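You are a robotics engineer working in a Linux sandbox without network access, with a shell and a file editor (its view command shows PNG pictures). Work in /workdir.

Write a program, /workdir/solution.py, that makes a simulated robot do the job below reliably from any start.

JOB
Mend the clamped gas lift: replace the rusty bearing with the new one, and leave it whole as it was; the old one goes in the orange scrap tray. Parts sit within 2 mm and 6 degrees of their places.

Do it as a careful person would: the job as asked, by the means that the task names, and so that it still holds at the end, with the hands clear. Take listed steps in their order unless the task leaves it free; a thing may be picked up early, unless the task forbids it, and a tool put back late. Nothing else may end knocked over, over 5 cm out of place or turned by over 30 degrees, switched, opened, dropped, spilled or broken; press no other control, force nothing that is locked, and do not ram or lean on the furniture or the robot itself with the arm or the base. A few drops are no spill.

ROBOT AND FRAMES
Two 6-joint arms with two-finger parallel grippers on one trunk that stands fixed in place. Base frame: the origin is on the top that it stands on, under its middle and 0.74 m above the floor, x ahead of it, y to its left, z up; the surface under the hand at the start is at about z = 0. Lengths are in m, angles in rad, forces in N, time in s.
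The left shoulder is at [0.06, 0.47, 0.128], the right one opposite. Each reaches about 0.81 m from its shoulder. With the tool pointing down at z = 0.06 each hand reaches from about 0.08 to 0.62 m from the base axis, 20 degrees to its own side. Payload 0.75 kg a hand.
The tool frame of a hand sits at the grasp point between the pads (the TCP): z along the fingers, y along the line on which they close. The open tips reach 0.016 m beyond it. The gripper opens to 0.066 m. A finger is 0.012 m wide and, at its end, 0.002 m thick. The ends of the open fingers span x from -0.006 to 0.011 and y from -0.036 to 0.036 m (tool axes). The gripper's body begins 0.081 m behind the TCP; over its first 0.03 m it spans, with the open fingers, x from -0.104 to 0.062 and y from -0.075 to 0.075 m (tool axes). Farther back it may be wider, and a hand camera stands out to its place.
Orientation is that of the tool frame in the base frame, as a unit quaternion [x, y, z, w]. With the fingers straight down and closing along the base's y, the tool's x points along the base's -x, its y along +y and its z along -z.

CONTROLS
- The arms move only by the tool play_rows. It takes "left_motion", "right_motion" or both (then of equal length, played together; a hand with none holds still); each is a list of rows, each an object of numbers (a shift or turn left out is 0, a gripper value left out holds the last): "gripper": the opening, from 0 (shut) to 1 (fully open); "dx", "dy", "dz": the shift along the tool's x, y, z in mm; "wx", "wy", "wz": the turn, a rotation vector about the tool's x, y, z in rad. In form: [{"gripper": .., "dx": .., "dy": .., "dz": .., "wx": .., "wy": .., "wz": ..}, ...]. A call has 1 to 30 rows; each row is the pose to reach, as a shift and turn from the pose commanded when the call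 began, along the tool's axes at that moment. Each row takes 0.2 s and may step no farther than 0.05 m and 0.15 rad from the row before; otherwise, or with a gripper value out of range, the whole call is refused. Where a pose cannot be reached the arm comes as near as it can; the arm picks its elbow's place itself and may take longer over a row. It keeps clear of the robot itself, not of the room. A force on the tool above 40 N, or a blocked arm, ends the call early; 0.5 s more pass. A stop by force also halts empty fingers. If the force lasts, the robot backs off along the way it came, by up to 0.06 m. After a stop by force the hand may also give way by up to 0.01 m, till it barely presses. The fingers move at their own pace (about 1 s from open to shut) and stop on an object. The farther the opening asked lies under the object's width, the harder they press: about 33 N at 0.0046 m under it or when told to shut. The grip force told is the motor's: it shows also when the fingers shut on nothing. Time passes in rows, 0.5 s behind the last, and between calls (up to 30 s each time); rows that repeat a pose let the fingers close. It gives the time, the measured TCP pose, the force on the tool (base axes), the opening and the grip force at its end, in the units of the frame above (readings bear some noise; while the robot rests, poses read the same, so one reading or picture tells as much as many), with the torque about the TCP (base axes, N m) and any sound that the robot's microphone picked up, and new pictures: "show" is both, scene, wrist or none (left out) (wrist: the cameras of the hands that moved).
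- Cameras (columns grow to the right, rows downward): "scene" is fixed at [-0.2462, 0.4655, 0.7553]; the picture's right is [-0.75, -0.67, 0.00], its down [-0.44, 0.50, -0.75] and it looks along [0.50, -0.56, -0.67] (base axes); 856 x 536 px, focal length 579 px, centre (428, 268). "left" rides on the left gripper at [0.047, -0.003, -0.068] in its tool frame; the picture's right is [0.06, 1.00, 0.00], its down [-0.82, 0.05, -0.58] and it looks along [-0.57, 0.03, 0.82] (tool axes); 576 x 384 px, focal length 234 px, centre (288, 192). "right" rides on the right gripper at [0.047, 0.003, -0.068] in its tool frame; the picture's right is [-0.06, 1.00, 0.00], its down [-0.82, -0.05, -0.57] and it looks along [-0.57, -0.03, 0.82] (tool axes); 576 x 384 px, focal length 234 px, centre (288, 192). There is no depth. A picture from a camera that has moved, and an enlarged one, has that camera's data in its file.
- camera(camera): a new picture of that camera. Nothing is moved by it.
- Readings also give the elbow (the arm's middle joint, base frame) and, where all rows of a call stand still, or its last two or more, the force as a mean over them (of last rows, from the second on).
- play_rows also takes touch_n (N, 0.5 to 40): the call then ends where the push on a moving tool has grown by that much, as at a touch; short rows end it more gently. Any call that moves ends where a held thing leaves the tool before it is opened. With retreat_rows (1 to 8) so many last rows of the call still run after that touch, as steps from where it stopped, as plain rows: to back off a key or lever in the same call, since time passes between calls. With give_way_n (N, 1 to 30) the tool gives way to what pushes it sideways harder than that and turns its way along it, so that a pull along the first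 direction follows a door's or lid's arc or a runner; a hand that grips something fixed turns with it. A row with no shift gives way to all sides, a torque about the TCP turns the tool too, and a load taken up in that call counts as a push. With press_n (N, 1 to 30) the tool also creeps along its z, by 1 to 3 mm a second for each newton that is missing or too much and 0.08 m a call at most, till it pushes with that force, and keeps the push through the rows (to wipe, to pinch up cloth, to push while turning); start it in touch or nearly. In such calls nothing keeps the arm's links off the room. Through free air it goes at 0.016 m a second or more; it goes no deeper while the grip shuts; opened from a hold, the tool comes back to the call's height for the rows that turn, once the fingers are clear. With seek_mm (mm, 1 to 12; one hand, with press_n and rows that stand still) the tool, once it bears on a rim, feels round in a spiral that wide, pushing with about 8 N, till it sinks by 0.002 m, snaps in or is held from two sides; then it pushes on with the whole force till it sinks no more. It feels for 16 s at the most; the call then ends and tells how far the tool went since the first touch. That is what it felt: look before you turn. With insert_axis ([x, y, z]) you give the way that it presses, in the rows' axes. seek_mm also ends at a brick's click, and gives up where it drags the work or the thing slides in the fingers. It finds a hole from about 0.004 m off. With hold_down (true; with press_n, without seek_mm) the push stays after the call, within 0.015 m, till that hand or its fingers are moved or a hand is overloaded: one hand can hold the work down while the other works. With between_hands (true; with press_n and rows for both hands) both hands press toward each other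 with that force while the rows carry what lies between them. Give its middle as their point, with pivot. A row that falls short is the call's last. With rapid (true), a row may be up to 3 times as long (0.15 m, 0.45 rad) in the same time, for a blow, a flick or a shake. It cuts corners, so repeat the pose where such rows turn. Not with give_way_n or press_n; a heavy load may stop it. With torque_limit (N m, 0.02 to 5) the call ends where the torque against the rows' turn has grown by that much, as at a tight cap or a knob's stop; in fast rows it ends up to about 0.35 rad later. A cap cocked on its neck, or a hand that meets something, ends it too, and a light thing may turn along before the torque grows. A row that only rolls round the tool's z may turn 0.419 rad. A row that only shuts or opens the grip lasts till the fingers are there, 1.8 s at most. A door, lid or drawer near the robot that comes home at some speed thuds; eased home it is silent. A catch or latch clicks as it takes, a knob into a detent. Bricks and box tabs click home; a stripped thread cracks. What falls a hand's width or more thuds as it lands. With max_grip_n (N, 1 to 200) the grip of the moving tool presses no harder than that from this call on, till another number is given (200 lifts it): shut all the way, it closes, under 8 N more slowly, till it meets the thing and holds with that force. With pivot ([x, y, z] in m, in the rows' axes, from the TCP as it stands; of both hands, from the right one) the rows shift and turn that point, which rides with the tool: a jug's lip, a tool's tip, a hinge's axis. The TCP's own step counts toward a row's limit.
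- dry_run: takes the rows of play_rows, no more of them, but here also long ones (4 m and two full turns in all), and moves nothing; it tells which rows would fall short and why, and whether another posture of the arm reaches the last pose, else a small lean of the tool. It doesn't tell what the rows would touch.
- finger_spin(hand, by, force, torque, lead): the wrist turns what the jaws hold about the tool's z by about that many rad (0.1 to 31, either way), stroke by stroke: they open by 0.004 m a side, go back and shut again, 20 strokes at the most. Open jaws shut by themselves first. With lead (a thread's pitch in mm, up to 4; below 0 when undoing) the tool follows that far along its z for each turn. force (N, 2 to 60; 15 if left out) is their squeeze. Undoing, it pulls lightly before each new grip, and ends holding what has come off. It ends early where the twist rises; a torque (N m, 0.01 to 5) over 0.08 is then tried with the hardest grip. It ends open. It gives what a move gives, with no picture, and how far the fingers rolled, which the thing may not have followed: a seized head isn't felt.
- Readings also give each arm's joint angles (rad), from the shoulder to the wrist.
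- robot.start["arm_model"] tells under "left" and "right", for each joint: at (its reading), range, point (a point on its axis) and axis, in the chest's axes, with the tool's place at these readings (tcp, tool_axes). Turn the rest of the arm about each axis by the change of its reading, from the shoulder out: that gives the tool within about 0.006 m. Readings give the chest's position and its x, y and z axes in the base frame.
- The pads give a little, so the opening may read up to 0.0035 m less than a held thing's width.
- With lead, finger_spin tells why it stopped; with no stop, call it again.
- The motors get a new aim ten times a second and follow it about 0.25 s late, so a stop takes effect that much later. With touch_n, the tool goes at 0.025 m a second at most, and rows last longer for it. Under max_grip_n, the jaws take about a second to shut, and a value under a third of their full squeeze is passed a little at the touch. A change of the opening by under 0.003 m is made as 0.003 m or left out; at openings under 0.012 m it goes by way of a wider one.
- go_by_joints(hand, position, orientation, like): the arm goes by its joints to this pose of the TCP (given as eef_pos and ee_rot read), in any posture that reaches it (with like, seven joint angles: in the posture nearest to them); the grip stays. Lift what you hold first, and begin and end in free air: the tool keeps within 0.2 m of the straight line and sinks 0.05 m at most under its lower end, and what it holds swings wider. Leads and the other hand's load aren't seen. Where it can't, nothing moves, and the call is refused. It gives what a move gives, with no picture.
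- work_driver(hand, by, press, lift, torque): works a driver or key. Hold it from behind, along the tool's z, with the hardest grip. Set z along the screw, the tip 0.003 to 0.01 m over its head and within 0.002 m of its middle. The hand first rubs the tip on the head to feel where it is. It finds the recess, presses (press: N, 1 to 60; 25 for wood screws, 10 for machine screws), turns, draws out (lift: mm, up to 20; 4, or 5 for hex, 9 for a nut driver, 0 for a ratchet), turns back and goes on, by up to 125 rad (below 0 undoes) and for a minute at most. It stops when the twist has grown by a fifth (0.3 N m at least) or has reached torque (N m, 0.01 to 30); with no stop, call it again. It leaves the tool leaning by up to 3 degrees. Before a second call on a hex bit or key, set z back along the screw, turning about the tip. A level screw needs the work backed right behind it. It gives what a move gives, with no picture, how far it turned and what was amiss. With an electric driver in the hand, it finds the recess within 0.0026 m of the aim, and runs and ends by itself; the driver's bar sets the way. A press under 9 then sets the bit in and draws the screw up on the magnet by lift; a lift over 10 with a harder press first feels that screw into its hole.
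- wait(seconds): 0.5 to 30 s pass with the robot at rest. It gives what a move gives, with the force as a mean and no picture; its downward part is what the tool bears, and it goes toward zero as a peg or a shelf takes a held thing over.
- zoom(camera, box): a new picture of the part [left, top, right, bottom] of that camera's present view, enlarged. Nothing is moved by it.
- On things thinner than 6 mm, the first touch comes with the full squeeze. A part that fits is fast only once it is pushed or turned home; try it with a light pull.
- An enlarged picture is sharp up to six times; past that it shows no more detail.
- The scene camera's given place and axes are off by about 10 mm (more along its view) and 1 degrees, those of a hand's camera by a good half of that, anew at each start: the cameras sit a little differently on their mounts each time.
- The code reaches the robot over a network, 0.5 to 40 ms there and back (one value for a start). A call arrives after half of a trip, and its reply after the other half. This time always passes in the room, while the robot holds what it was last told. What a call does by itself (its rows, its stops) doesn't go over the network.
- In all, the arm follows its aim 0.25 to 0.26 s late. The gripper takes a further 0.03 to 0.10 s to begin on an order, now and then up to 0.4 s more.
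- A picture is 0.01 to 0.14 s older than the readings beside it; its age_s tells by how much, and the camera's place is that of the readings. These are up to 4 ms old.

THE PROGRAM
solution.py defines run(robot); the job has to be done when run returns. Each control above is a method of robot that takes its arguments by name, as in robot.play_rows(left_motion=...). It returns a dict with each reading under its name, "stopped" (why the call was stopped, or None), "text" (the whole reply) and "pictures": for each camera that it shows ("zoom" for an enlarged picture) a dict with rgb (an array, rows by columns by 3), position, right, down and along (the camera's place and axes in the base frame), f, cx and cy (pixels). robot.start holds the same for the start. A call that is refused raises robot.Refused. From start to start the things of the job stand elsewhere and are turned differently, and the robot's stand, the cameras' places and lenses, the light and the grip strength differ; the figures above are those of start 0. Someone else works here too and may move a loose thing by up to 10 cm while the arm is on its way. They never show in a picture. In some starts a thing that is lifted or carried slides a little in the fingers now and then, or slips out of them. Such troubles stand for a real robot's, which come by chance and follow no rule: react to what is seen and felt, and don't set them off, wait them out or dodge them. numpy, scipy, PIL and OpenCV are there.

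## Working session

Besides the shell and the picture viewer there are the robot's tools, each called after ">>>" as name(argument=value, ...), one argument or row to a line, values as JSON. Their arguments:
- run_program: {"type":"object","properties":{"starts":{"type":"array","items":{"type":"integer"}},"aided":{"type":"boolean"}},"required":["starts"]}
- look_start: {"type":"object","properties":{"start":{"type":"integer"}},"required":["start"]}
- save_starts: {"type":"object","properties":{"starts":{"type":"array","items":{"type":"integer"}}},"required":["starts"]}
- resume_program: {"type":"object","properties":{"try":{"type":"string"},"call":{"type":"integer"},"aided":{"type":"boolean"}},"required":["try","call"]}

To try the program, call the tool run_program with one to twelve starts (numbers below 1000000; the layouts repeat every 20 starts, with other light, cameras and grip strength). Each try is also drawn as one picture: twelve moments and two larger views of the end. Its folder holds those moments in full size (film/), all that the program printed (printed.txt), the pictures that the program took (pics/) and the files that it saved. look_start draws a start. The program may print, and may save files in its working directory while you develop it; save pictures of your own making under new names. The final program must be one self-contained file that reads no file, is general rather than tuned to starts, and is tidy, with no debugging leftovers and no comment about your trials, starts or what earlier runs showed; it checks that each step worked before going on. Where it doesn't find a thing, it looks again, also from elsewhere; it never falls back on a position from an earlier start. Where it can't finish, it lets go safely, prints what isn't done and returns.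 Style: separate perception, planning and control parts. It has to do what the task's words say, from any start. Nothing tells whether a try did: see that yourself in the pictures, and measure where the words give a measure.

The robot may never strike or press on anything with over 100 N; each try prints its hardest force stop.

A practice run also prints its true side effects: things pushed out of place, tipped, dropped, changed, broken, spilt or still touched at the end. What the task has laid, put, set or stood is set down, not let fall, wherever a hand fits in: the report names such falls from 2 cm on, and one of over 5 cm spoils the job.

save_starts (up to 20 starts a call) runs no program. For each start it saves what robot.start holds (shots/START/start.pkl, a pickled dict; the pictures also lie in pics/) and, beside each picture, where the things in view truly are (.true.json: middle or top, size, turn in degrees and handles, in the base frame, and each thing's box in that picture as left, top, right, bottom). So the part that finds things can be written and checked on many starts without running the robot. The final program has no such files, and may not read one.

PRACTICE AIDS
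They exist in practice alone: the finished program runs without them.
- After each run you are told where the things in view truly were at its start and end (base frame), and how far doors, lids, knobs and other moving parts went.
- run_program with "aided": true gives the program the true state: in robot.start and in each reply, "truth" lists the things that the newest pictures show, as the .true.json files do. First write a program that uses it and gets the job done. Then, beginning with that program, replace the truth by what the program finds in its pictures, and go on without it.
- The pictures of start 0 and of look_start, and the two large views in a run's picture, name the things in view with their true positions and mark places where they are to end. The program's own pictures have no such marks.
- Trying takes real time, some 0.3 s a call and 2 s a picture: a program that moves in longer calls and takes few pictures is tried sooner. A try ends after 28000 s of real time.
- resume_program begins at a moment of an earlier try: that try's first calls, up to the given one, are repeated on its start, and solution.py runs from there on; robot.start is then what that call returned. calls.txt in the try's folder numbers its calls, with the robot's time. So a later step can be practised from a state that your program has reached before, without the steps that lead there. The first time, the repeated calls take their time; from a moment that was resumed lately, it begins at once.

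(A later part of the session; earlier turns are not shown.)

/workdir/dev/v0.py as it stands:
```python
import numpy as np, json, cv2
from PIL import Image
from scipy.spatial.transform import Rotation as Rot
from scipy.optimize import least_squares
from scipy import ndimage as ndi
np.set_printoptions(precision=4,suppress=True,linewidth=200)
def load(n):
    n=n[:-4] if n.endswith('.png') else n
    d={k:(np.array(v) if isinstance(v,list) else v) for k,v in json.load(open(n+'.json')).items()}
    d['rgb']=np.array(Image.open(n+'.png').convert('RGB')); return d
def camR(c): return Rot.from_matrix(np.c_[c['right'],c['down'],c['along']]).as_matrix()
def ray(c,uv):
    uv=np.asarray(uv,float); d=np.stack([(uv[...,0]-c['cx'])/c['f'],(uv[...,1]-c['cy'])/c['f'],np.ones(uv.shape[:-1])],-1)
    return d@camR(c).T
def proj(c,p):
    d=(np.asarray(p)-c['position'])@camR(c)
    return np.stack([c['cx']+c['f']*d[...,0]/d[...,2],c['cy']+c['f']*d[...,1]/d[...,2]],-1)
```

```bash
cd /workdir; cat src/30_plan.py src/40_arm.py
```

```text
# ---------------------------------------------------------------------------------------------------------
# Planning
# ---------------------------------------------------------------------------------------------------------

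PITCHES = {"right": np.radians(30), "left": np.radians(40)}  # the left hand has farther to reach
LEAST_SWING = np.radians(20)  # between hand and arm, seen from above: the wrist's roll ends short of none
CRUISE = 0.25                 # the height at which hands and loads pass over the lift
TUCK = 0.3                    # the distance from the shoulder at which a hand swings round it
NEAREST_BERTH = 0.28           # from the shoulder
FULL_OPENING = 66 * MM


def ahead(axes):
    """The level direction in which the fingers lean."""
    return unit(np.cross(UP, axes[:, 1]))


class Chain:
    """The kinematics of one arm, from the model that the robot tells."""

    def __init__(self, model, chest, pitch):
        self.pitch = pitch
        self.used = [i for i, axis in enumerate(model["axis"]) if np.linalg.norm(axis) > 0.5]
        self.at = np.array(model["at"])[self.used]
        self.limits = np.array(model["range"])[self.used]
        self.points = np.array(model["point"])[self.used] + chest
        self.directions = unit(np.array(model["axis"])[self.used])
        self.tcp = np.array(model["tcp"]) + chest
        self.axes = Rotation.from_matrix(np.array(model["tool_axes"]).T).as_matrix()
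        self.shoulder = self.points[0]
        self.inward = -np.sign(self.shoulder[1])

    def forward(self, angles):
        """The TCP, the tool's axes, the Jacobian and the joints' places."""
        rotation, shift, points, directions = np.eye(3), np.zeros(3), [], []
        for point, direction, angle in zip(self.points, self.directions, angles - self.at):
            points.append(rotation @ point + shift)
            directions.append(rotation @ direction)
            step = turn(direction * angle)
            shift = shift + rotation @ (point - step @ point)
            rotation = rotation @ step
        tcp = rotation @ self.tcp + shift
        points, directions = np.array(points), np.array(directions)
        return tcp, rotation @ self.axes, np.vstack([np.cross(directions, tcp - points).T, directions.T]), points

    def inverse(self, tcp, axes, seed):
        """The joint angles near seed for a pose, and by how much they miss it."""
        angles, weights = np.array(seed, float), np.array([1, 1, 1, 0.2, 0.2, 0.2])
        for _ in range(60):
            now, now_axes, jacobian, _ = self.forward(angles)
            miss = weights * np.concatenate([tcp - now, turn_of(axes @ now_axes.T)])
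            if np.linalg.norm(miss) < 2e-6:
                break
            jacobian = jacobian * weights[:, None]
            step = np.linalg.solve(jacobian.T @ jacobian + 1e-5 * np.eye(6), jacobian.T @ miss)
            angles = np.clip(angles + step * min(1, 0.3 / np.abs(step).max()), *self.limits.T)
        return angles, float(np.linalg.norm(miss))

    def azimuth(self, point):
        return float(np.arctan2(point[1] - self.shoulder[1], point[0] - self.shoulder[0]))

    def swing(self, point, axes):
        """The angle from the arm to the hand, seen from above."""
        return wrap(self.azimuth(self.shoulder + ahead(axes)) - self.azimuth(point))

    def tool_axes(self, azimuth):
        """Fingers pointing down and leaning toward azimuth, the camera on top."""
        z = np.sin(self.pitch) * heading(azimuth) - np.cos(self.pitch) * UP
        x = np.cos(self.pitch) * heading(azimuth) + np.sin(self.pitch) * UP
        return np.column_stack([x, np.cross(z, x), z])

    def stance(self, point):
        """The usual axes of the tool at a point."""
        return self.tool_axes(self.azimuth(point) + self.inward * LEAST_SWING)

    def polar(self, point, axes):
        return np.array([apart(point, self.shoulder), self.azimuth(point), point[2], self.swing(point, axes)])

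    def pose(self, distance, azimuth, z, swing):
        return at_height(self.shoulder + distance * heading(azimuth), z), self.tool_axes(azimuth + swing)

    def posture(self, tcp, axes):
        """The joint angles for a pose with the elbow up and the wrist bent down, and by how much they miss it."""
        swing = self.inward * self.swing(tcp, axes)
        seed = [self.inward * self.azimuth(tcp), 0.2, 1.2, 0.2 * np.sign(swing), 1.1, wrap(np.pi - swing)]
        return self.inverse(tcp, axes, seed)

    def reaches(self, point, axes):
        """Whether a pose lies well within the joints' ranges and away from the stretched wrist."""
        angles, miss = self.posture(point - axes @ FINGER_CORNER, axes)
        return miss < 1e-4 and np.abs(self.limits.T - angles).min() > 0.04 and angles[4] > 0.2

    def slack(self, angles):
        """How far each joint sags behind its command, and how far friction holds it back."""
        joints = self.forward(angles)[3]
        shoulder = 0.0015 + 0.084 * apart(joints[4], joints[0]) ** 2
        return (np.array([0, -shoulder, -0.008, 0.0023 * np.sign(angles[3]), -0.0015, 0]),
                np.array([0.0022, 0.0035 + 0.52 * shoulder, 0.0088, 0.0035, 0.0045, 0.002]))

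    def route(self, start, goal):
        """Poses from one polar pose to another: up first, and round the shoulder with the arm drawn in."""
        corners = [start, np.array([start[0], start[1], goal[2], start[3]])]
        if abs(goal[1] - start[1]) > 0.3:
            corners += [np.array([TUCK, end[1], goal[2], end[3]]) for end in (start, goal)]
        corners.append(goal)
        poses = []
        for a, b in zip(corners, corners[1:]):
            change = b - a
            length = np.linalg.norm(change[:3] * [1, max(a[0], b[0]), 1])
            count = int(max(length / 0.03, abs(change[1] + change[3]) / 0.12)) + 1
            poses += [self.pose(*(a + change * k / count)) for k in range(1, count + 1)]
        return poses


class Lean:
    """How far a tool truly leans from its reading in any posture, as follows from the postures that were measured.

    The lean is taken to come from an offset in each joint and in the tool's mount, and a little from elsewhere."""

    def __init__(self, chain):
        self.chain, self.measured, self.weights = chain, [], []

    def sources(self, angles):
        _, axes, jacobian, _ = self.chain.forward(angles)
        return angles, np.hstack([jacobian[3:5], 0.5 * axes[:2]])

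    @staticmethod
    def likeness(a, b):
        return a[1] @ b[1].T + 0.1 * np.exp(-2 * np.sum((a[0] - b[0]) ** 2)) * np.eye(2)

    def learn(self, angles, skew):
        self.measured = [(sources, lean) for sources, lean in self.measured
                         if np.linalg.norm(sources[0] - angles) > 0.3]
        self.measured.append((self.sources(angles), turn_of(skew)[:2]))
        sources, leans = zip(*self.measured)
        gram = np.block([[self.likeness(a, b) for b in sources] for a in sources])
        self.weights = np.linalg.solve(gram + 0.002 * np.eye(len(gram)), np.concatenate(leans)).reshape(-1, 2)

    def skew(self, angles):
        """The rotation from the tool's axes as read to its true ones."""
        here, lean = self.sources(angles), np.zeros(3)
        for (sources, _), weight in zip(self.measured, self.weights):
            lean[:2] += self.likeness(here, sources) @ weight
        return turn(lean)


def hand_points(opening):
    """Points on the fingers, the gripper's body and the camera in the tool frame, and the room that each needs."""
    fingers = [FINGER_CORNER + [x, side * (opening / 2 + y), -back]
               for back in np.array([0, 6, 12, 20, 32, 50]) * MM for side in (-1, 1)
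               for x in np.linspace(-0.165 * back, FINGER_TIP_WIDTH + 0.3 * back, 3)
               for y in (0, 2 * MM + 0.3 * back)]
    rail = [(x, y, -0.075) for x in (-0.025, 0, 0.025) for y in np.linspace(-0.075, 0.075, 9)]
    housing = [(x, y, -0.095) for x in np.linspace(-0.104, -0.04, 5) for y in np.linspace(-0.03, 0.03, 5)]
    camera = [(x, y, -0.06) for x in (0.04, 0.065) for y in (-0.025, 0, 0.025)]
    body = rail + housing + camera
    return np.array(fingers + body), np.repeat([5 * MM, 20 * MM], [len(fingers), len(body)])


def crowding(point, axes, opening, obstacles, caution=1.0):
    """How much the obstacles (x, y, radius, top) take of the room round a hand: none at 0, all at 1."""
    points, room = hand_points(opening)
    points = point + (points - FINGER_CORNER) @ axes.T
    gaps = np.maximum(apart(points[:, None], obstacles[:, :3]) - obstacles[:, 2], points[:, 2:] - obstacles[:, 3])
    return max(0.0, 1 - (gaps.min(1) / room).min() / caution)


def rank_stances(chain, point, opening, obstacles, normal=UP):
    """The axes with which a hand can work at a point, the best first.

    The pads of the best ones close along the level line of a face with the given normal."""
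    stances = []
    for swing in np.arange(LEAST_SWING, 2.1, np.radians(5)):
        for side in (1, -1):
            axes = chain.tool_axes(chain.azimuth(point) + side * chain.inward * swing)
            crowd = crowding(point, axes, opening, obstacles)
            if crowd < 1.3 and chain.reaches(point, axes) and chain.reaches(at_height(point, CRUISE), axes):
                stances.append((crowd + 0.15 * swing + 0.1 * (side < 0) + 2 * abs(normal @ axes[:, 1]), axes))
    return [axes for _, axes in sorted(stances, key=lambda stance: stance[0])]


def plan_berths(chain, grid, bare, tip, obstacles, parts):
    """Spots of bare table for parts, as near to the lift as leaves the hand free; the tube is placed first."""
    room = ndimage.distance_transform_edt(np.pad(bare, 1))[1:-1, 1:-1] * apart(grid[0, 0], grid[0, 1])
    room[apart(grid, chain.shoulder) < NEAREST_BERTH] = 0
    berths = {}
    for part in parts:
        spots = grid[room > part.radius + 0.018]
        for spot in spots[np.argsort(apart(spots, tip))]:
            point, axes = spot + max(part.height - part.hold, 0) * UP, chain.stance(spot)
            if crowding(point, axes, FULL_OPENING, obstacles, 1.3) == 0 and chain.reaches(point, axes):
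                break
        else:
            raise Failure(f"there is no bare spot for the {part.name}")
        berths[part] = spot
        obstacles = np.vstack([obstacles, [*spot[:2], part.radius + 5 * MM, spot[2] + part.height]])
        room[apart(grid, spot) < part.radius + 0.04] = 0
    return berths


# ---------------------------------------------------------------------------------------------------------
# Control
# ---------------------------------------------------------------------------------------------------------

class Arm:
    """One arm. Its poses are those of the point between the lowest corners of the two pads."""

    def __init__(self, robot, side):
        self.robot, self.side = robot, side
        self.chain = Chain(robot.start["arm_model"][side], np.array(robot.start["chest position"]), PITCHES[side])
        self.lean = Lean(self.chain)
        self.bias = np.zeros(3)
        self.load, self.width, self.gains = None, 0.0, None
        self.take(robot.start)
        self.commanded = self.tcp, self.read_axes
        view = View(robot.start["pictures"][side])
        self.told_mount = self.read_axes.T @ (view.position - self.tcp), self.read_axes.T @ view.axes
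        self.mount = self.told_mount

    def take(self, reply):
        self.tcp = np.array(reply[self.side + "_eef_pos"])
        self.read_axes = Rotation.from_quat(reply[self.side + "_ee_rot"]).as_matrix()
        self.angles = np.array(reply[self.side + "_joint angles"])[self.chain.used]
        self.opening = reply[self.side + "_grip_width"]

    @property
    def axes(self):
        return self.lean.skew(self.angles) @ self.read_axes

    @property
    def point(self):
        return self.tcp + self.axes @ FINGER_CORNER

    def look(self, middle=None, half=None):
        """A view from the hand, of everything or of what lies within half of middle, with the camera's true pose."""
        if middle is None:
            view = View(self.robot.camera(camera=self.side)["pictures"][self.side], self.gains)
        else:
            reply = self.robot.zoom(camera=self.side, box=self.box(middle, half))
            view = View(reply["pictures"]["zoom"], self.gains)
        self.read_axes = view.axes @ self.told_mount[1].T
        self.tcp = view.position - self.read_axes @ self.told_mount[0]
        view.position, view.axes = self.tcp + self.axes @ self.mount[0], self.axes @ self.mount[1]
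        return view

    def box(self, middle, half):
        told = self.robot.start["pictures"][self.side]
        local = (self.axes.T @ (middle - self.tcp) - self.mount[0]) @ self.mount[1]
        size = np.array(told["rgb"].shape[1::-1], float)
        reach = size / 2 * np.clip(2 * told["f"] * half / local[2] / size[1], 1 / 6, 1)
        pixel = np.clip(np.array([told["cx"], told["cy"]]) + told["f"] * local[:2] / local[2], reach, size - reach)
        return np.concatenate([pixel - reach, pixel + reach]).tolist()

    def calibrate(self):
        """Measures the camera's colour cast on the table, and its place on the hand against the fingers."""
        self.gains = self.look().balance()
        view = self.look(self.point, 0.042)
        fingers = find_fingers(view, self.tcp, self.axes, self.opening)
        if fingers.share > 0.6:
            self.mount = fingers.axes.T @ (view.position - fingers.place), fingers.axes.T @ view.axes
        return fingers.share > 0.6

    def level(self, up, point):
        """Learns that what seems to be the direction up is upright; gives where a point seen just now then is."""
        change = turn(np.cross(up, UP))
        self.lean.learn(self.angles, change @ self.lean.skew(self.angles))
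        return self.tcp + change @ (point - self.tcp)

    def rows(self, poses):
        tcp, axes = self.commanded
        return [dict(zip(("dx", "dy", "dz", "wx", "wy", "wz"),
                         np.concatenate([axes.T @ (p - tcp) / MM, turn_of(axes.T @ a)]).tolist())) for p, a in poses]

    def play(self, poses, opening=None, **options):
        """Sends poses of the TCP as rows."""
        rows = self.rows(poses)
        if opening is not None:
            rows = [dict(row, gripper=float(np.clip(opening / FULL_OPENING, 0, 1))) for row in rows]
        reply = self.robot.play_rows(**{self.side + "_motion": rows}, **options)
        self.take(reply)
        self.commanded = poses[-1]
        trouble = reply["stopped"] or next((name for name in reply if "out of reach" in name), None)
        if trouble:
            self.swing_to(self.point, self.axes)
            raise Mishap(trouble)
        if self.load and self.opening < self.width - 8 * MM:
            raise Mishap("it has left the fingers")

    def command(self, point, axes, angles, friction=0.0, lead=1.0):
        """The pose to ask for, so that the soft joints come to a pose; and their angles there."""
        tcp, read_axes = point - axes @ FINGER_CORNER, self.lean.skew(angles).T @ axes
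        goal, _ = self.chain.inverse(tcp, read_axes, angles)
        sag, drag = self.chain.slack(goal)
        extra = self.chain.forward(goal)[2] @ (sag + lead * drag * np.clip((goal - angles) * friction, -1, 1))
        weight = self.load.sag * UP if self.load else 0
        return (tcp + self.bias + weight + extra[:3], turn(extra[3:]) @ read_axes), goal

    def swing_to(self, point, axes):
        """Goes to a pose by the joints, through free air."""
        (tcp, read_axes), angles = self.command(point, axes, self.chain.posture(point, axes)[0])
        like = np.zeros(7)
        like[self.chain.used] = angles
        self.take(self.robot.go_by_joints(hand=self.side, position=tcp.tolist(), like=like.tolist(),
                                          orientation=Rotation.from_matrix(read_axes).as_quat().tolist()))
        self.commanded = tcp, read_axes

    def follow(self, path, opening=None, lead=1.0):
        """Goes through poses, leading each joint by its friction while it moves."""
        angles, _ = self.chain.inverse(self.tcp, self.read_axes, self.angles)
        poses = [self.commanded]
        for point, axes in path:
            pose, angles = self.command(point, axes, angles, len(path) / 0.0012, lead)
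            poses += self.steps(poses[-1], pose)
        poses += [poses[-1], self.command(*path[-1], angles)[0]]
        for first in range(1, len(poses), 30):
            self.play(poses[first:first + 30], opening)

    @staticmethod
    def steps(start, end, shift=0.045, angle=0.14):
        """Poses that lead from one pose to another in steps no longer than shift and angle."""
        rotation = turn_of(end[1] @ start[1].T)
        count = int(max(np.linalg.norm(end[0] - start[0]) / shift, np.linalg.norm(rotation) / angle)) + 1
        return [(start[0] + (end[0] - start[0]) * k, turn(rotation * k) @ start[1])
                for k in np.arange(1, count + 1) / count]

    def move(self, point, axes, step=0.025, opening=None, lead=1.0):
        """Goes straight to a pose."""
        self.follow(self.steps((self.point, self.axes), (point, axes), step, 0.1), opening, lead)

    def settle(self, point, axes, level=0.8 * MM, height=MM, step=0.015, opening=None):
        """Goes to a pose and corrects until it is within level and height of it, more gently after an overshoot."""
        lead = 1.0
        for _ in range(8):
            before = point - self.point
            self.move(point, axes, step, opening, lead)
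            miss = point - self.point
            if miss @ before < -0.5 * before @ before:
                lead *= 0.75
            else:
                self.bias += np.clip(0.7 * miss - 0.35 * np.clip(miss, -1.5 * MM, 1.5 * MM), -3 * MM, 3 * MM)
                self.bias = np.clip(self.bias, -12 * MM, 12 * MM)
            if np.hypot(*miss[:2]) < level and abs(miss[2]) < height:
                break
        if np.linalg.norm(miss) > max(4 * MM, 2 * height):
            raise Mishap("the hand doesn't get to its place")

    def sink(self, point, axes, stride):
        """Goes down to a point, stride by stride; tells whether it got there without being held up."""
        for z in np.append(np.arange(self.point[2] - stride, point[2] + MM, -stride), point[2]):
            self.move(at_height(point, z), axes, step=max(stride / 5, 1.5 * MM))
            if self.point[2] - z > 4.5 * MM:
                return False
        return True

    def can_reach(self, point, axes):
        """Whether the robot lets the hand go to a pose, and a little beyond it."""
        pose, _ = self.command(point - 8 * MM * UP, axes, self.chain.posture(point, axes)[0])
        text = self.robot.dry_run(**{self.side + "_motion": self.rows([pose])})["text"]
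        return "fall short" not in text or (self.must_flip(point, axes) and "another posture" in text)

    def must_flip(self, point, axes):
        return self.chain.swing(point, axes) * self.chain.swing(self.point, self.axes) < 0

    def travel(self, point, axes, opening=None):
        """Goes to the cruising height over a point."""
        height = CRUISE + (max(self.load.height - self.load.hold - 0.02, 0) if self.load else 0)
        goal = self.chain.polar(at_height(point, height), axes)
        if self.must_flip(point, axes):
            start = self.chain.polar(self.point, self.axes)
            aloft = np.array([TUCK, start[1], height, np.sign(start[3]) * LEAST_SWING])
            self.follow(self.chain.route(start, aloft))
            self.swing_to(*self.chain.pose(*aloft[:3], -aloft[3]))
        self.follow(self.chain.route(self.chain.polar(self.point, self.axes), goal), opening)

    def rest_pose(self, z=CRUISE):
        return self.chain.pose(TUCK, 0, z, self.chain.inward * LEAST_SWING)

    def grip(self, part):
        self.play([self.commanded] * 2, 0)
        self.load, self.width = part, self.opening

    def release(self, opening):
        """Stops pushing and opens the fingers where they are."""
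        self.load = None
        self.play([self.commanded] * 2, opening)
        self.move(self.point, self.axes)
```

```bash
cd /workdir; cat src/50_job.py; cat dev/dbg.py; cat dev/ed.py
```

```text
# ---------------------------------------------------------------------------------------------------------
# The job
# ---------------------------------------------------------------------------------------------------------

STACK = (CAP, BRASS, TUBE, RING, STEEL)  # what has to come off the rod before the bearing, from the top


def opening_for(part):
    return 2 * part.radius + 9 * MM


class Job:
    def __init__(self, robot):
        self.robot = robot
        self.right, self.left = Arm(robot, "right"), Arm(robot, "left")
        self.tips = {}     # the rod's tip, as each arm has it
        self.places = {}   # the tops of the parts that are off the rod
        self.berths = {}   # where the parts wait
        self.board = self.tray = None
        self.leaflet = np.zeros((0, 3))

    # Finding the fixed things

    def overviews(self, arm):
        """Wide views: from the scene camera, then from a hand on its way round its shoulder."""
        yield View(self.robot.start["pictures"]["scene"])
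        yield View(self.robot.camera(camera="scene")["pictures"]["scene"])
        for azimuth in (0.7, 1.1, 0.3):
            arm.travel(*arm.chain.pose(TUCK, arm.chain.inward * azimuth, CRUISE, arm.chain.inward * LEAST_SWING))
            yield arm.look()

    def spot(self, arm, find, name):
        for view in self.overviews(arm):
            sighting = find(view)
            if sighting:
                return sighting
        raise Failure(f"the {name} can't be found")

    def wake(self, arm):
        """Turns a hand into its working posture at its own side, and calibrates its camera."""
        point, axes = arm.rest_pose(LEAFLET_HEIGHT + 0.07)
        arm.swing_to(point, axes)
        for z in (0.12, 0.18, 0.08):
            arm.move(at_height(point, z), axes, opening=FULL_OPENING)
            if arm.calibrate():
                return
        raise Failure(f"the {arm.side} camera doesn't show the fingers")

    def level_on_board(self, axes):
        """Levels the right hand, just over the board, against the board's face."""
        arm = self.right
        yaw = turn_of(self.board.axes)[2]
        for _ in range(3):
            arm.move(self.board.place + 0.08 * UP, axes, opening=FULL_OPENING)
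            board = find_rectangle(arm.look(), self.board.place, BOARD_SIZE, 0.025, yaw + np.radians(range(-8, 9, 2)))
            if board.share < 0.7:
                return False
            self.board = board._replace(place=arm.level(board.axes[:, 2], board.place))
            if board.axes[2, 2] > np.cos(np.radians(1)):
                return True
        return False

    def measure_board(self):
        arm = self.right
        self.board = self.spot(arm, find_board, "peg board")
        for _ in range(3):
            arm.travel(self.board.place, arm.chain.stance(self.board.place))
            self.board = find_board(arm.look(), self.board.place, 0.2) or self.board
            axes = self.stance(arm, self.board.place + 0.08 * UP, FULL_OPENING)
            arm.travel(self.board.place, axes)
            if self.level_on_board(axes):
                return
        raise Failure("the peg board can't be measured")

    def measure_lift(self, arm, part, tip):
        """Finds the rod's tip near tip, with a part uppermost on the rod, and levels the hand against the lift."""
        rims, paint, over = (CAP.rims, CAP.paint, CAP.seat) if part is CAP else (ROD_RIMS, None, 0)
        axes = arm.chain.stance(tip)
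        arm.travel(tip, axes, FULL_OPENING)
        for _ in range(5):
            arm.move(tip + (part.seat + 0.07) * UP, axes)
            patch = find_patch(arm.look(tip, 0.08), part.paint, tip + part.seat * UP, 0.08, np.pi * part.radius ** 2)
            if patch:
                off, tip = apart(patch.place, tip), at_height(patch.place, tip[2])
            if patch and off < 6 * MM:
                top = find_round(arm.look(tip, 0.02), tip + over * UP, rims, paint, 5 * MM, 12 * MM)
                foot = tip - (ROD_HEIGHT - PLATE_HEIGHT) * UP
                plate = find_rectangle(arm.look(foot, 0.11), foot, PLATE_SIZE, 0.035, np.radians(range(0, 180, 3)))
                if top.share > 0.6 and plate.share > 0.35:
                    up = unit(top.place - plate.place)
                    tip = self.tips[arm] = arm.level(up, top.place) - over * UP
                    if up[2] > np.cos(np.radians(1)):
                        return
        raise Failure(f"the {arm.side} hand can't measure the lift")

    def survey(self):
        arm = self.right
        self.wake(self.left)
        self.left.travel(*self.left.rest_pose())
        self.wake(arm)
        tip = self.tips[arm] = self.spot(arm, find_lift, "lift").place
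        self.measure_board()
        arm.travel(self.board.place, arm.chain.stance(self.board.place))
        views = [arm.look()]
        self.places[NEW] = self.board.place + NEW.height * UP
        for azimuth in (0.3, -0.3):
            arm.travel(*arm.chain.pose(TUCK, azimuth, CRUISE, LEAST_SWING))
            views.append(arm.look())
        self.measure_lift(arm, CAP, tip)
        grid, bare, paper = map_table(views + [arm.look()], arm.chain.shoulder + [0.3, 0.3, 0], 0.45, 5 * MM)
        self.leaflet = grid[::4, ::4][paper[::4, ::4]]
        self.berths = plan_berths(arm.chain, grid, bare, (TUBE, CAP, BRASS, RING, STEEL, NEW))

    def obstacles(self, but=None):
        """What stands on the table, as upright cylinders: x, y, radius and top."""
        tip = self.tips[self.right]
        rows = [(*tip[:2], 0.03, ROD_HEIGHT + CAP.seat), (*tip[:2], 0.065, 0.04)]
        rows += [(*peg[:2], radius * MM, self.board.place[2] + top * MM) for radius, top in ((7, 12), (3, 20))
                 for peg in self.board.place + PEGS @ self.board.axes.T]
        rows += [(*top[:2], part.radius, top[2]) for part, top in self.places.items() if part is not but]
        rows += [(*point[:2], 0.01, LEAFLET_HEIGHT) for point in self.leaflet]
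        return np.array(rows)

    def stance(self, arm, point, opening, part=None, normal=UP):
        """The axes with which a hand best works at a point."""
        for axes in rank_stances(arm.chain, point, opening, self.obstacles(part), normal):
            if arm.can_reach(point, axes):
                return axes
        raise Mishap("no hand fits there")

    # Finding the parts

    def sight(self, arm, part, guess, search, depth, turns=UPRIGHT):
        """A part's top near guess, or None."""
        view = arm.look(guess, part.radius + search + 3 * MM)
        seen = find_round(view, guess, part.rims, part.paint, search, depth, turns)
        return seen if seen.share > 0.5 and paint_share(view, part, seen) > 0.35 else None

    def search(self, arm, part):
        """Finds a part that is off the rod: where it was last, else round about."""
        last = self.places[part]
        for shift, swing in ((0, 0), (-0.1, 0), (0.05, 0.3), (0.05, -0.3)):
            distance, azimuth = arm.chain.polar(last, arm.axes)[:2]
            arm.travel(*arm.chain.pose(max(distance + shift, TUCK - 0.05), azimuth + swing, CRUISE,
                                       arm.chain.inward * LEAST_SWING), FULL_OPENING)
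            view = arm.look()
            for guess in spot_part(view, part, last, 0.25, 4):
                seen = self.sight(arm, part, guess, 5 * MM, 20 * MM, LEANING)
                if seen:
                    self.places[part] = view.on_level(seen.place, last[2])
                    return
        raise Failure(f"the {part.name} can't be found")

    def check_grip(self, arm):
        """Where the held part's top is from the pads' corners, in the tool frame."""
        part = arm.load
        seen = self.sight(arm, part, arm.point + part.hold * UP, 5 * MM, 5 * MM)
        if seen is None:
            raise Mishap("it doesn't sit squarely in the fingers")
        return arm.axes.T @ (seen.place - arm.point)

    # Handling the parts

    def grasp(self, arm, part, top, axes, flush, turns=UPRIGHT):
        """Takes hold of a part from above; flush says that the pads feel their way down to what it lies on."""
        arm.settle(top + 0.015 * UP, axes, 2 * MM, 3 * MM, 0.025, opening_for(part))
        seen = self.sight(arm, part, top, 6 * MM, 8 * MM, turns)
        if seen is None:
            raise Mishap("it isn't where it was")
        goal = seen.place - part.hold * UP - MM * ahead(axes)
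        if flush and not arm.sink(seen.place - (part.height + 0.012) * UP - MM * ahead(axes), axes, 4 * MM):
            goal[2] = arm.point[2]
            arm.settle(goal + 2.5 * MM * UP, axes, height=1.5 * MM)
            arm.move(goal - 1.5 * MM * UP, axes, 2 * MM)
        else:
            arm.settle(goal, axes, step=5 * MM)
        arm.grip(part)
        if not -6 * MM < arm.opening - 2 * part.radius < 4 * MM:
            arm.release(opening_for(part))
            raise Mishap("the fingers missed it")
        return goal

    def take_off(self, arm, part):
        """Draws a part off the rod."""
        tip = self.tips[arm]
        axes = arm.chain.stance(tip)
        arm.travel(tip, axes)
        goal = self.grasp(arm, part, tip + part.seat * UP, axes, part is BRASS)
        arm.move(goal + (part.height - part.seat + 0.01) * UP, axes, 8 * MM if part is TUBE else 4 * MM)
        self.check_grip(arm)

    def pick_up(self, arm, part):
        """Picks up a part that lies loose; tells whether it lay flat."""
        self.search(arm, part)
        top = self.places[part]
        axes = self.stance(arm, top - part.hold * UP, opening_for(part), part)
        arm.travel(top, axes)
        if apart(top, self.board.place) < 0.1:
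            self.level_on_board(axes)
        arm.move(top + 0.06 * UP, axes)
        turns = UPRIGHT if apart(top, self.berths[part]) < 0.02 else LEANING
        seen = self.sight(arm, part, top, 0.02, 0.02, turns)
        if seen is None:
            raise Mishap("it isn't where it was")
        flat = seen.axes[2, 2] > np.cos(np.radians(10))
        if not flat:
            axes = self.stance(arm, seen.place - part.hold * UP, opening_for(part), part, seen.axes[:, 2])
            arm.travel(seen.place, axes)
            arm.move(seen.place + 0.06 * UP, axes)
            seen = self.sight(arm, part, seen.place, 0.02, 0.01, turns) or seen
        goal = self.grasp(arm, part, seen.place, axes, part.hold >= part.height, UPRIGHT if flat else LEANING)
        arm.move(goal + 0.025 * UP, axes, 5 * MM)
        return flat

    def set_down(self, arm, spot, axes):
        """Lowers the held part until the surface near spot bears it, and lets go."""
        part = arm.load
        goal = spot + max(part.height - part.hold, 0) * UP
        arm.settle(goal + 0.012 * UP, axes, 3 * MM, 2 * MM, 0.025)
        if arm.sink(goal - 0.025 * UP, axes, 4 * MM):
            raise Mishap("nothing bears it there")
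        top = arm.point + min(part.hold, part.height) * UP
        arm.release(opening_for(part))
        arm.move(top + 0.03 * UP, axes, 0.01)
        seen = self.sight(arm, part, top, 8 * MM, 10 * MM)
        self.places[part] = seen.place if seen else top

    def lay_aside(self, arm, part):
        spot = at_height(self.berths[part], self.board.place[2] - BOARD_HEIGHT)
        axes = self.stance(arm, spot + part.height * UP, opening_for(part), part)
        arm.travel(spot, axes)
        self.set_down(arm, spot, axes)

    def scrap(self, arm, part):
        """Lays the held part in the middle of the tray."""
        self.tray = self.spot(arm, find_tray, "scrap tray")
        back = self.tray.place - 0.13 * heading(arm.chain.azimuth(self.tray.place))
        arm.travel(back, arm.chain.stance(back))
        self.tray = find_tray(arm.look(), self.tray.place, 0.22) or self.tray
        floor = self.tips[arm][2] - ROD_HEIGHT + TRAY_FLOOR
        axes = self.stance(arm, at_height(self.tray.place, floor), opening_for(part), part)
        arm.travel(self.tray.place, axes)
        for _ in range(3):
            arm.move(at_height(self.tray.place, floor + 0.07), axes)
            tray = find_tray(arm.look(), self.tray.place, 0.2, 0.06)
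            if tray is None or apart(tray.place, arm.point) > 0.04:
                break
            self.tray = tray
            if apart(tray.place, arm.point) < 8 * MM:
                return self.set_down(arm, at_height(tray.place, floor), axes)
        raise Mishap("the tray isn't where it was")

    def thread(self, arm, part):
        """Puts the held part on the rod."""
        tip = self.tips[arm]
        axes = arm.chain.stance(tip)
        arm.travel(tip, axes)
        held = axes @ self.check_grip(arm)
        arm.settle(tip + (part.height + 8 * MM) * UP - held, axes, MM, 2 * MM)
        if part.mouth < part.height - 5 * MM and not arm.sink(tip + (part.mouth + 8 * MM) * UP - held, axes, 15 * MM):
            raise Mishap("it doesn't go over the cylinder")
        for _ in range(4):
            arm.settle(tip + (part.mouth + 3 * MM) * UP - held, axes, 0.6 * MM, 1.2 * MM, 3 * MM)
            held = axes @ self.check_grip(arm)
            arm.sink(tip + (part.seat - 2 * MM) * UP - held, axes, 10 * MM)
            if arm.point[2] + held[2] < tip[2] + part.mouth - 4 * MM:
                break
        else:
            raise Mishap("it doesn't go on the rod")
        if part is CAP:
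            self.press(arm, tip + part.seat * UP - held, axes)
        arm.release(opening_for(part))
        arm.move(tip + (max(part.seat, 0) + 0.015) * UP, axes, 8 * MM)
        self.places.pop(part)
        seen = self.sight(arm, part, tip + part.seat * UP, 3 * MM, 8 * MM)
        if seen is None or abs(seen.place[2] - tip[2] - part.seat) > 4 * MM:
            raise Failure(f"the {part.name} doesn't sit in its place")

    def press(self, arm, goal, axes):
        arm.move(goal - 0.025 * UP, axes, 3 * MM)
        arm.move(goal, axes, 5 * MM)

    def bring(self, arm, part, deliver):
        """Takes a part from wherever it is and delivers it, beginning again after a mishap."""
        for _ in range(5):
            try:
                if arm.load is None and part not in self.places:
                    self.take_off(arm, part)
                while arm.load is None:
                    if not self.pick_up(arm, part):
                        self.lay_aside(arm, part)
                return deliver(arm, part)
            except Mishap as mishap:
                print(f"A mishap with the {part.name}: {mishap}")
                if arm.load and arm.opening < arm.width - 6 * MM or "left the tool" in str(mishap):
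                    arm.load = None
                    self.places[part] = at_height(arm.point, self.board.place[2] + part.height)
        raise Failure(f"the {part.name} can't be handled")

    def run(self):
        right, left = self.right, self.left
        self.survey()
        for part in STACK:
            self.bring(right, part, self.lay_aside)
        right.travel(*right.rest_pose())
        self.measure_lift(left, RUSTY, self.tips[right])
        self.bring(left, RUSTY, self.scrap)
        left.travel(*left.rest_pose())
        for part in (NEW,) + STACK[::-1]:
            self.bring(right, part, self.thread)
        right.travel(*right.rest_pose())


def run(robot):
    Job(robot).run()


# ===== debugging hooks =====
import json, time, traceback
from PIL import Image
np.set_printoptions(precision=3,suppress=True,linewidth=200)
N=[0]; LAST={}; DEPTH=[0]; STEP=['']
def mm(v): return (np.asarray(v)*1e3).round(1)
LOG=open('log.txt','w',buffering=1)
_print=print
def say(*a): _print('%6.1f #%d'%(LAST.get('t',0),LAST.get('n',0)),' '*DEPTH[0],*a,file=LOG)
def print(*a): say('PRINT',*a); _print('%.0f'%LAST.get('t',0),*a)
def keep(name,view,point=np.zeros(3)):
    N[0]+=1; n=f'{N[0]:03d}_{name}'
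    Image.fromarray(view.rgb.astype('u1')).save(n+'.png',compress_level=1)
    json.dump(dict(position=view.position.tolist(),right=view.axes[:,0].tolist(),down=view.axes[:,1].tolist(),along=view.axes[:,2].tolist(),f=view.focal,cx=view.middle[0],cy=view.middle[1],point=point.tolist(),gains=view.gains.tolist()),open(n+'.json','w'))
def show(x):
    if isinstance(x,Sighting): return f'<{mm(x.place)} tilt {np.degrees(np.arccos(min(1,x.axes[2,2]))):.1f} sh {x.share:.2f}>'
    if isinstance(x,Part): return x.name
    if isinstance(x,Arm): return x.side
    if isinstance(x,np.ndarray): return str(mm(x)) if x.shape==(3,) else ('az%.0f'%np.degrees(np.arctan2(*ahead(x)[1::-1])) if x.shape==(3,3) else (str(mm(x).tolist()) if x.ndim==2 and x.shape[1]==3 and len(x)<6 else ''))
    if isinstance(x,(bool,np.bool_)) or x is None: return str(x)
    if isinstance(x,float): return '%.3f'%x
    return ''
def trace(owner,name,enter=False,args=True):
    fn=owner[name] if isinstance(owner,dict) else getattr(owner,name)
    def w(*a,**k):
        s=' '.join(filter(None,map(show,a))) if args else ''
        if enter:
            say(name.upper(),s); DEPTH[0]+=1; old=STEP[0]; STEP[0]=name+''.join('_'+x.name.split()[0] for x in a if isinstance(x,Part))
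        try: r=fn(*a,**k)
        finally:
            if enter: DEPTH[0]-=1; STEP[0]=old
        if not enter or r is not None: say(name,'' if enter else s,'->',show(r))
        return r
    if isinstance(owner,dict): owner[name]=w
    else: setattr(owner,name,w)
for n in 'find_round find_rectangle find_patch find_lift paint_share spot_part find_fingers'.split(): trace(globals(),n,args=n=='find_round')
for n in [n for n in vars(Job) if not n.startswith('_') and n not in('obstacles','overviews','sight','stance','run','check_grip')]: trace(Job,n,True)
trace(Job,'stance'); trace(Job,'check_grip')
_look=Arm.look
def look(s,*a):
    v=_look(s,*a); keep(STEP[0],v,s.point); say(f'pic {N[0]} at',mm(s.point)); return v
Arm.look=look
_settle=Arm.settle
def settle(s,p,*a,**k):
    TRAIL[:]=[mm(p-s.point).tolist()]
    try: _settle(s,p,*a,**k)
    finally: say('settle',len(TRAIL)-1,str(TRAIL).replace(',',''),'bias',mm(s.bias))
TRAIL=[]
_move=Arm.move
def move(s,p,*a,**k):
    _move(s,p,*a,**k); TRAIL.append(mm(p-s.point).tolist())
Arm.move=move
Arm.settle=settle
_sink=Arm.sink
def sink(s,p,*a,**k):
    r=_sink(s,p,*a,**k); say('sink',r,'off',mm(s.point-p),'at',mm(s.point),'F',LAST.get(s.side+'_ft_force')); return r
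Arm.sink=sink
_grip=Arm.grip
def grip(s,*a,**k):
    _grip(s,*a,**k); say('grip',mm(s.opening),LAST[s.side+'_grip_force'],'at',mm(s.point))
Arm.grip=grip
_level=Arm.level
def level(s,*a):
    b=np.degrees(turn_of(s.lean.skew(s.angles))); r=_level(s,*a); say('level',b,'->',np.degrees(turn_of(s.lean.skew(s.angles)))); return r
Arm.level=level
class Spy:
    def __init__(s,r): s.r=r; s.start=r.start; s.Refused=r.Refused; s.seen={}
    def __getattr__(s,name):
        def call(**k):
            r=getattr(s.r,name)(**k); n=LAST.get('n',0)+1
            LAST.update({a:b for a,b in r.items() if a not in('pictures','truth')}); LAST['n']=n
            odd={a:b for a,b in r.items() if (a=='stopped' and b) or 'sound' in a or 'reach' in a or 'heard' in a}
            if odd and name!='dry_run': say('!!',name,odd)
            for t in r.get('truth',None) or []:
                if 'centre' in t:
                    key=(t['name'],); sig=(*t['centre'],t['tilt']); old=s.seen.setdefault(key,[])
                    if sig not in old[-2:]: old.append(sig); say('      T',t['name'],t['centre'],'tilt',t['tilt'])
            return r
        return call
_run=run
def run(robot):
    try: _run(Spy(robot))
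    except Exception: say(traceback.format_exc()); print('EXC',STEP[0],traceback.format_exc()[-250:])
    print('END cpu',round(time.process_time()))
def sub(f,a,b,n=1):
    s=open(f).read(); assert s.count(a)>=1,(f,a); open(f,'w').write(s.replace(a,b) if n==0 else s.replace(a,b,n))
def between(f,a,b,new):
    s=open(f).read(); i=s.index(a); j=s.index(b,i) if b else len(s); open(f,'w').write(s[:i]+new+s[j:])
B,S,P,A,J=['/workdir/src/'+n for n in '10_base.py 20_see.py 30_plan.py 40_arm.py 50_job.py'.split()]
D='/workdir/dev/dbg.py'
```

View /workdir/start0/pics/000_scene.png

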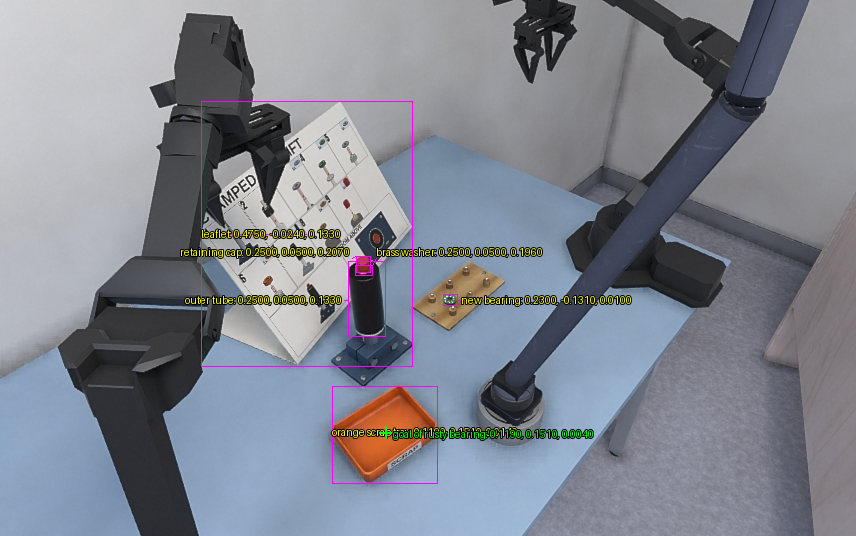

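```bash
cd /workdir; cat dev/b5.py dev/lay.py dev/off.py dev/b2.py; ls runs/017_start0 | head -150; cat shots/0/pics/000_scene.true.json | head -c 3500
```

```text
from off import *
import pickle, lay
ims=[]
for i in range(20):
    st=pickle.load(open(f'/workdir/shots/{i}/start.pkl','rb')); T=lay.layout(i)
    ch=Chain(st['arm_model']['right'],np.array(st['chest position']),PITCHES['right'])
    L=np.array([*T['retaining cap']['centre'][:2],.207]); Bc=at_height(L+[-.02,-.21,0],.006); tr=T['orange scrap tray']
    grid=level_grid(at_height(ch.shoulder+[.3,.3,0],0),.45,5e-3)
    def rect(c,yaw,a,b):
        d=(grid-np.array([c[0],c[1],0]))@turn(np.radians(yaw)*UP); return (abs(d[...,0])<a/2)&(abs(d[...,1])<b/2)
    lf=T.get('leaflet',dict(centre=[L[0]+.2,L[1]-.03],yaw=-88))
    paper=rect(lf['centre'],lf['yaw'],.42,.17)
    bare=~(paper|rect(L,90,.13,.09)|rect(Bc,90,.175,.095)|rect(tr.get('centre') or tr['top'],tr['yaw'],.14,.11)|(apart(grid,np.zeros(3))<.07)|(grid[...,0]<-.07)|(grid[...,1]<-.6)|(apart(grid,ch.shoulder)<.13))
    ob=[(*L[:2],.03,.215),(*L[:2],.065,.04),(0,0,.05,.5)]+[(*p[:2],r*MM,.006+t*MM) for r,t in((7,12),(3,20)) for p in Bc+PEGS@turn(np.pi/2*UP).T]+[(*p[:2],.01,.27) for p in grid[::4,::4][paper[::4,::4]]]
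    t=time.time(); b=plan_berths(ch,grid,bare,L,np.array(ob),(TUBE,CAP,BRASS,RING,STEEL,NEW))
    print(i,'%.1fs'%(time.time()-t),[((v-L)[:2]*1e3).round().astype(int).tolist() for v in b.values()],[round(apart(v,ch.shoulder)*1e3) for v in b.values()])
    im=np.dstack([bare*120+60]*3).astype('u1'); im=cv2.resize(im,None,fx=2,fy=2,interpolation=0)
    for (p,v),c in zip(b.items(),[(0,0,0),(255,0,0),(255,255,0),(255,128,0),(255,255,255),(0,255,0)]): cv2.circle(im,tuple(((v-grid[0,0])[:2]/2.5e-3).astype(int)),int(p.radius/2.5e-3),c,-1)
    ims.append(im[::-1][20:320,:260])
Image.fromarray(np.vstack([np.hstack(ims[k:k+7]) for k in (0,7,13)])).save('../m.png')
import json,glob,numpy as np
def layout(i):
    T={}
    for f in glob.glob(f'/workdir/shots/{i}/pics/*.true.json'):
        for t in json.load(open(f))['things']:
            if 'centre' in t or t['name'] not in T: T[t['name']]=t
    return T
if __name__=='__main__':
  for i in range(20):
    T=layout(i)
    L=np.array(T['retaining cap']['centre'][:2]); B=L+[-.02,-.21]
    nb=T.get('new bearing'); tr=T.get('orange scrap tray'); lf=T.get('leaflet')
    print(i,L,'nb',None if nb is None else (((np.array(nb['centre'][:2])-B)*1e3).round(),nb['centre'][2],nb['tilt']),'tray',tr and ((tr.get('centre') or tr.get('top'))[:2],tr['yaw']),'leaf',lf and (lf['centre'][:2],lf['yaw']))
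import glob,time,sys
for f in sorted(glob.glob('/workdir/src/[1-3]*.py')): exec(open(f).read())
from v0 import load
from PIL import Image
np.set_printoptions(precision=2,suppress=True,linewidth=200)
def V(pat):
    f=sorted(glob.glob('/workdir/runs/'+pat+'*.png'))[0]; d=load(f); v=View(d,np.float32(d['gains']) if 'gains' in d else None); v.point=d.get('point'); v.name=f; return v
def rings(v,guess,r0,r1,search=3e-3):
    out=[]; step=.12e-3; grid=level_grid(guess,r1+search+1e-3,step); field=edge_field(v,grid,step); near=apart(grid,guess)<search
    for r in np.arange(r0,r1,step):
        o=Outline.circle(r,160); s=edge_scores(field,o.points,o.normals,step)*near; out.append((r,grid[np.unravel_index(s.argmax(),s.shape)],s.max()))
    for k in range(1,len(out)-1):
        if out[k][2]>max(out[k-1][2],out[k+1][2],.45):
            r,seen,sc=out[k]; p,_,sh=fit_outline(v,Outline.circle(r),seen,np.eye(3),(.25e-3,.2e-3),(1e-3,1e-3,3e-3),1e-6); d=v.position[2]-p[2]
            print('   r/d %.5f r@z %.2f'%(r/d,1e3*r/d*(v.position[2]-guess[2])),(v.position+(p-v.position)*(v.position[2]-guess[2])/d)*1e3,'%.2f %.2f'%(sc,sh))
from off import *
import re
from multiprocessing import Pool
PARTS={p.name.split()[0]:p for p in (CAP,BRASS,TUBE,RING,STEEL,RUSTY,NEW)}
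def cases(run):
    L=open(f'/workdir/runs/{run}/log.txt').read().split('\n'); part=None; out=[]
    for i,l in enumerate(L):
        m=re.search(r'[A-Z_]{5,} (?:right|left) (\w+) (cap|washer|tube|ring|bearing)',l)
        if m: part=m.group(1)
        m=re.search(r'pic (\d+) at',l)
        if m: pic=int(m.group(1))
        m=re.search(r'find_round \[(.*?)\] ([\d.]+) ([\d.]+) -> <\[(.*?)\] tilt ([\d.]+) sh ([\d.]+)',l)
        if m:
            name=glob.glob(f'/workdir/runs/{run}/{pic:03d}_*.png')[0].split('/')[-1][:-4]
            if 'measure_lift' not in name: out.append((run,name,part,np.array(m.group(1).split(),float)*1e-3,float(m.group(2)),float(m.group(3)),np.array(m.group(4).split(),float),float(m.group(5)),float(m.group(6))))
    return out
def one(c):
    run,name,part,g,se,de,old,tilt,sh=c; p=PARTS[part]; v=V(run+'/'+name)
    s=find_round(v,g,p.rims,p.paint,se,de,LEANING if tilt else UPRIGHT)
    return c,s,paint_share(v,p,s)
if __name__=='__main__':
    C=sum([cases(r.split('/')[-1]) for a in sys.argv[1:] for r in sorted(glob.glob('/workdir/runs/'+a+'*'))],[])
    R=Pool(4).map(one,C); lo={}
    for c,s,ps in R:
        lo.setdefault(c[2],[]).append((s.share,ps))
        if np.abs(s.place*1e3-c[6]).max()>0.8 or s.share<.6 or ps<.5: print(c[0],c[1],c[2],'guess z %.1f'%(c[3][2]*1e3),'old',c[6],c[7],c[8],'new',s.place*1e3,'%.0f %.2f %.2f'%(np.degrees(np.arccos(s.axes[2,2])),s.share,ps))
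    for k,v in lo.items(): print(k,len(v),np.min(v,0))
001_wake.json
001_wake.png
002_wake.json
002_wake.png
003_wake.json
003_wake.png
004_wake.json
004_wake.png
005_measure_board.json
005_measure_board.png
006_level_on_board.json
006_level_on_board.png
007_level_on_board.json
007_level_on_board.png
008_survey.json
008_survey.png
009_survey.json
009_survey.png
010_survey.json
010_survey.png
011_measure_lift_retaining.json
011_measure_lift_retaining.png
012_measure_lift_retaining.json
012_measure_lift_retaining.png
013_measure_lift_retaining.json
013_measure_lift_retaining.png
014_measure_lift_retaining.json
014_measure_lift_retaining.png
015_survey.json
015_survey.png
016_grasp_retaining.json
016_grasp_retaining.png
017_take_off_retaining.json
017_take_off_retaining.png
018_set_down.json
018_set_down.png
019_grasp_brass.json
019_grasp_brass.png
020_take_off_brass.json
020_take_off_brass.png
021_set_down.json
021_set_down.png
022_grasp_outer.json
022_grasp_outer.png
023_take_off_outer.json
023_take_off_outer.png
024_set_down.json
024_set_down.png
025_grasp_cushion.json
025_grasp_cushion.png
026_take_off_cushion.json
026_take_off_cushion.png
027_set_down.json
027_set_down.png
028_grasp_thrust.json
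028_grasp_thrust.png
029_take_off_thrust.json
029_take_off_thrust.png
030_set_down.json
030_set_down.png
031_measure_lift_rusty.json
031_measure_lift_rusty.png
032_measure_lift_rusty.json
032_measure_lift_rusty.png
033_measure_lift_rusty.json
033_measure_lift_rusty.png
034_measure_lift_rusty.json
034_measure_lift_rusty.png
035_measure_lift_rusty.json
035_measure_lift_rusty.png
036_measure_lift_rusty.json
036_measure_lift_rusty.png
037_measure_lift_rusty.json
037_measure_lift_rusty.png
038_grasp_rusty.json
038_grasp_rusty.png
039_take_off_rusty.json
039_take_off_rusty.png
040_scrap_rusty.json
040_scrap_rusty.png
041_scrap_rusty.json
041_scrap_rusty.png
042_scrap_rusty.json
042_scrap_rusty.png
043_set_down.json
043_set_down.png
044_search_new.json
044_search_new.png
045_search_new.json
045_search_new.png
046_level_on_board.json
046_level_on_board.png
047_pick_up_new.json
047_pick_up_new.png
048_grasp_new.json
048_grasp_new.png
049_thread_new.json
049_thread_new.png
050_thread_new.json
050_thread_new.png
051_thread_new.json
051_thread_new.png
052_search_thrust.json
052_search_thrust.png
053_search_thrust.json
053_search_thrust.png
054_pick_up_thrust.json
054_pick_up_thrust.png
055_grasp_thrust.json
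055_grasp_thrust.png
056_search_thrust.json
056_search_thrust.png
057_search_thrust.json
057_search_thrust.png
058_pick_up_thrust.json
058_pick_up_thrust.png
059_grasp_thrust.json
059_grasp_thrust.png
060_thread_thrust.json
060_thread_thrust.png
061_thread_thrust.json
061_thread_thrust.png
062_thread_thrust.json
062_thread_thrust.png
063_thread_thrust.json
063_thread_thrust.png
calls.txt
film
film.png
log.txt
pics
printed.txt
solution.py
{"time_s": 0.0, "things": [{"name": "new bearing", "centre": [0.23, -0.131, 0.01], "size": [0.026, 0.025, 0.007], "yaw": -106.0, "tilt": 0, "foot_top_z": [0.006, 0.013], "box": [443, 294, 457, 305]}, {"name": "outer tube", "centre": [0.25, 0.05, 0.133], "size": [0.05, 0.049, 0.121], "yaw": -90.0, "tilt": 0, "foot_top_z": [0.073, 0.194], "box": [348, 261, 385, 336]}, {"name": "brass washer", "centre": [0.25, 0.05, 0.196], "size": [0.024, 0.024, 0.004], "yaw": -90.0, "tilt": 0, "foot_top_z": [0.194, 0.198], "box": [355, 265, 372, 275]}, {"name": "retaining cap", "centre": [0.25, 0.05, 0.207], "size": [0.019, 0.018, 0.016], "yaw": -90.0, "tilt": 0, "foot_top_z": [0.199, 0.215], "box": [356, 256, 370, 272]}, {"name": "orange scrap tray", "top": [0.119, 0.151, 0.004], "size": [0.116, 0.086], "yaw": -100.0}, {"name": "leaflet", "centre": [0.475, -0.024, 0.133], "size": [0.42, 0.193, 0.265], "yaw": -74.0, "tilt": 0, "foot_top_z": [0.0, 0.265], "box": [201, 101, 412, 366]}, {"name": "orange scrap tray", "centre": [0.119, 0.151, 0.014], "size": [0.13, 0.1, 0.028], "yaw": -100.0, "tilt": 0, "foot_top_z": [0.0, 0.028], "box": [332, 386, 437, 483]}]}
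```

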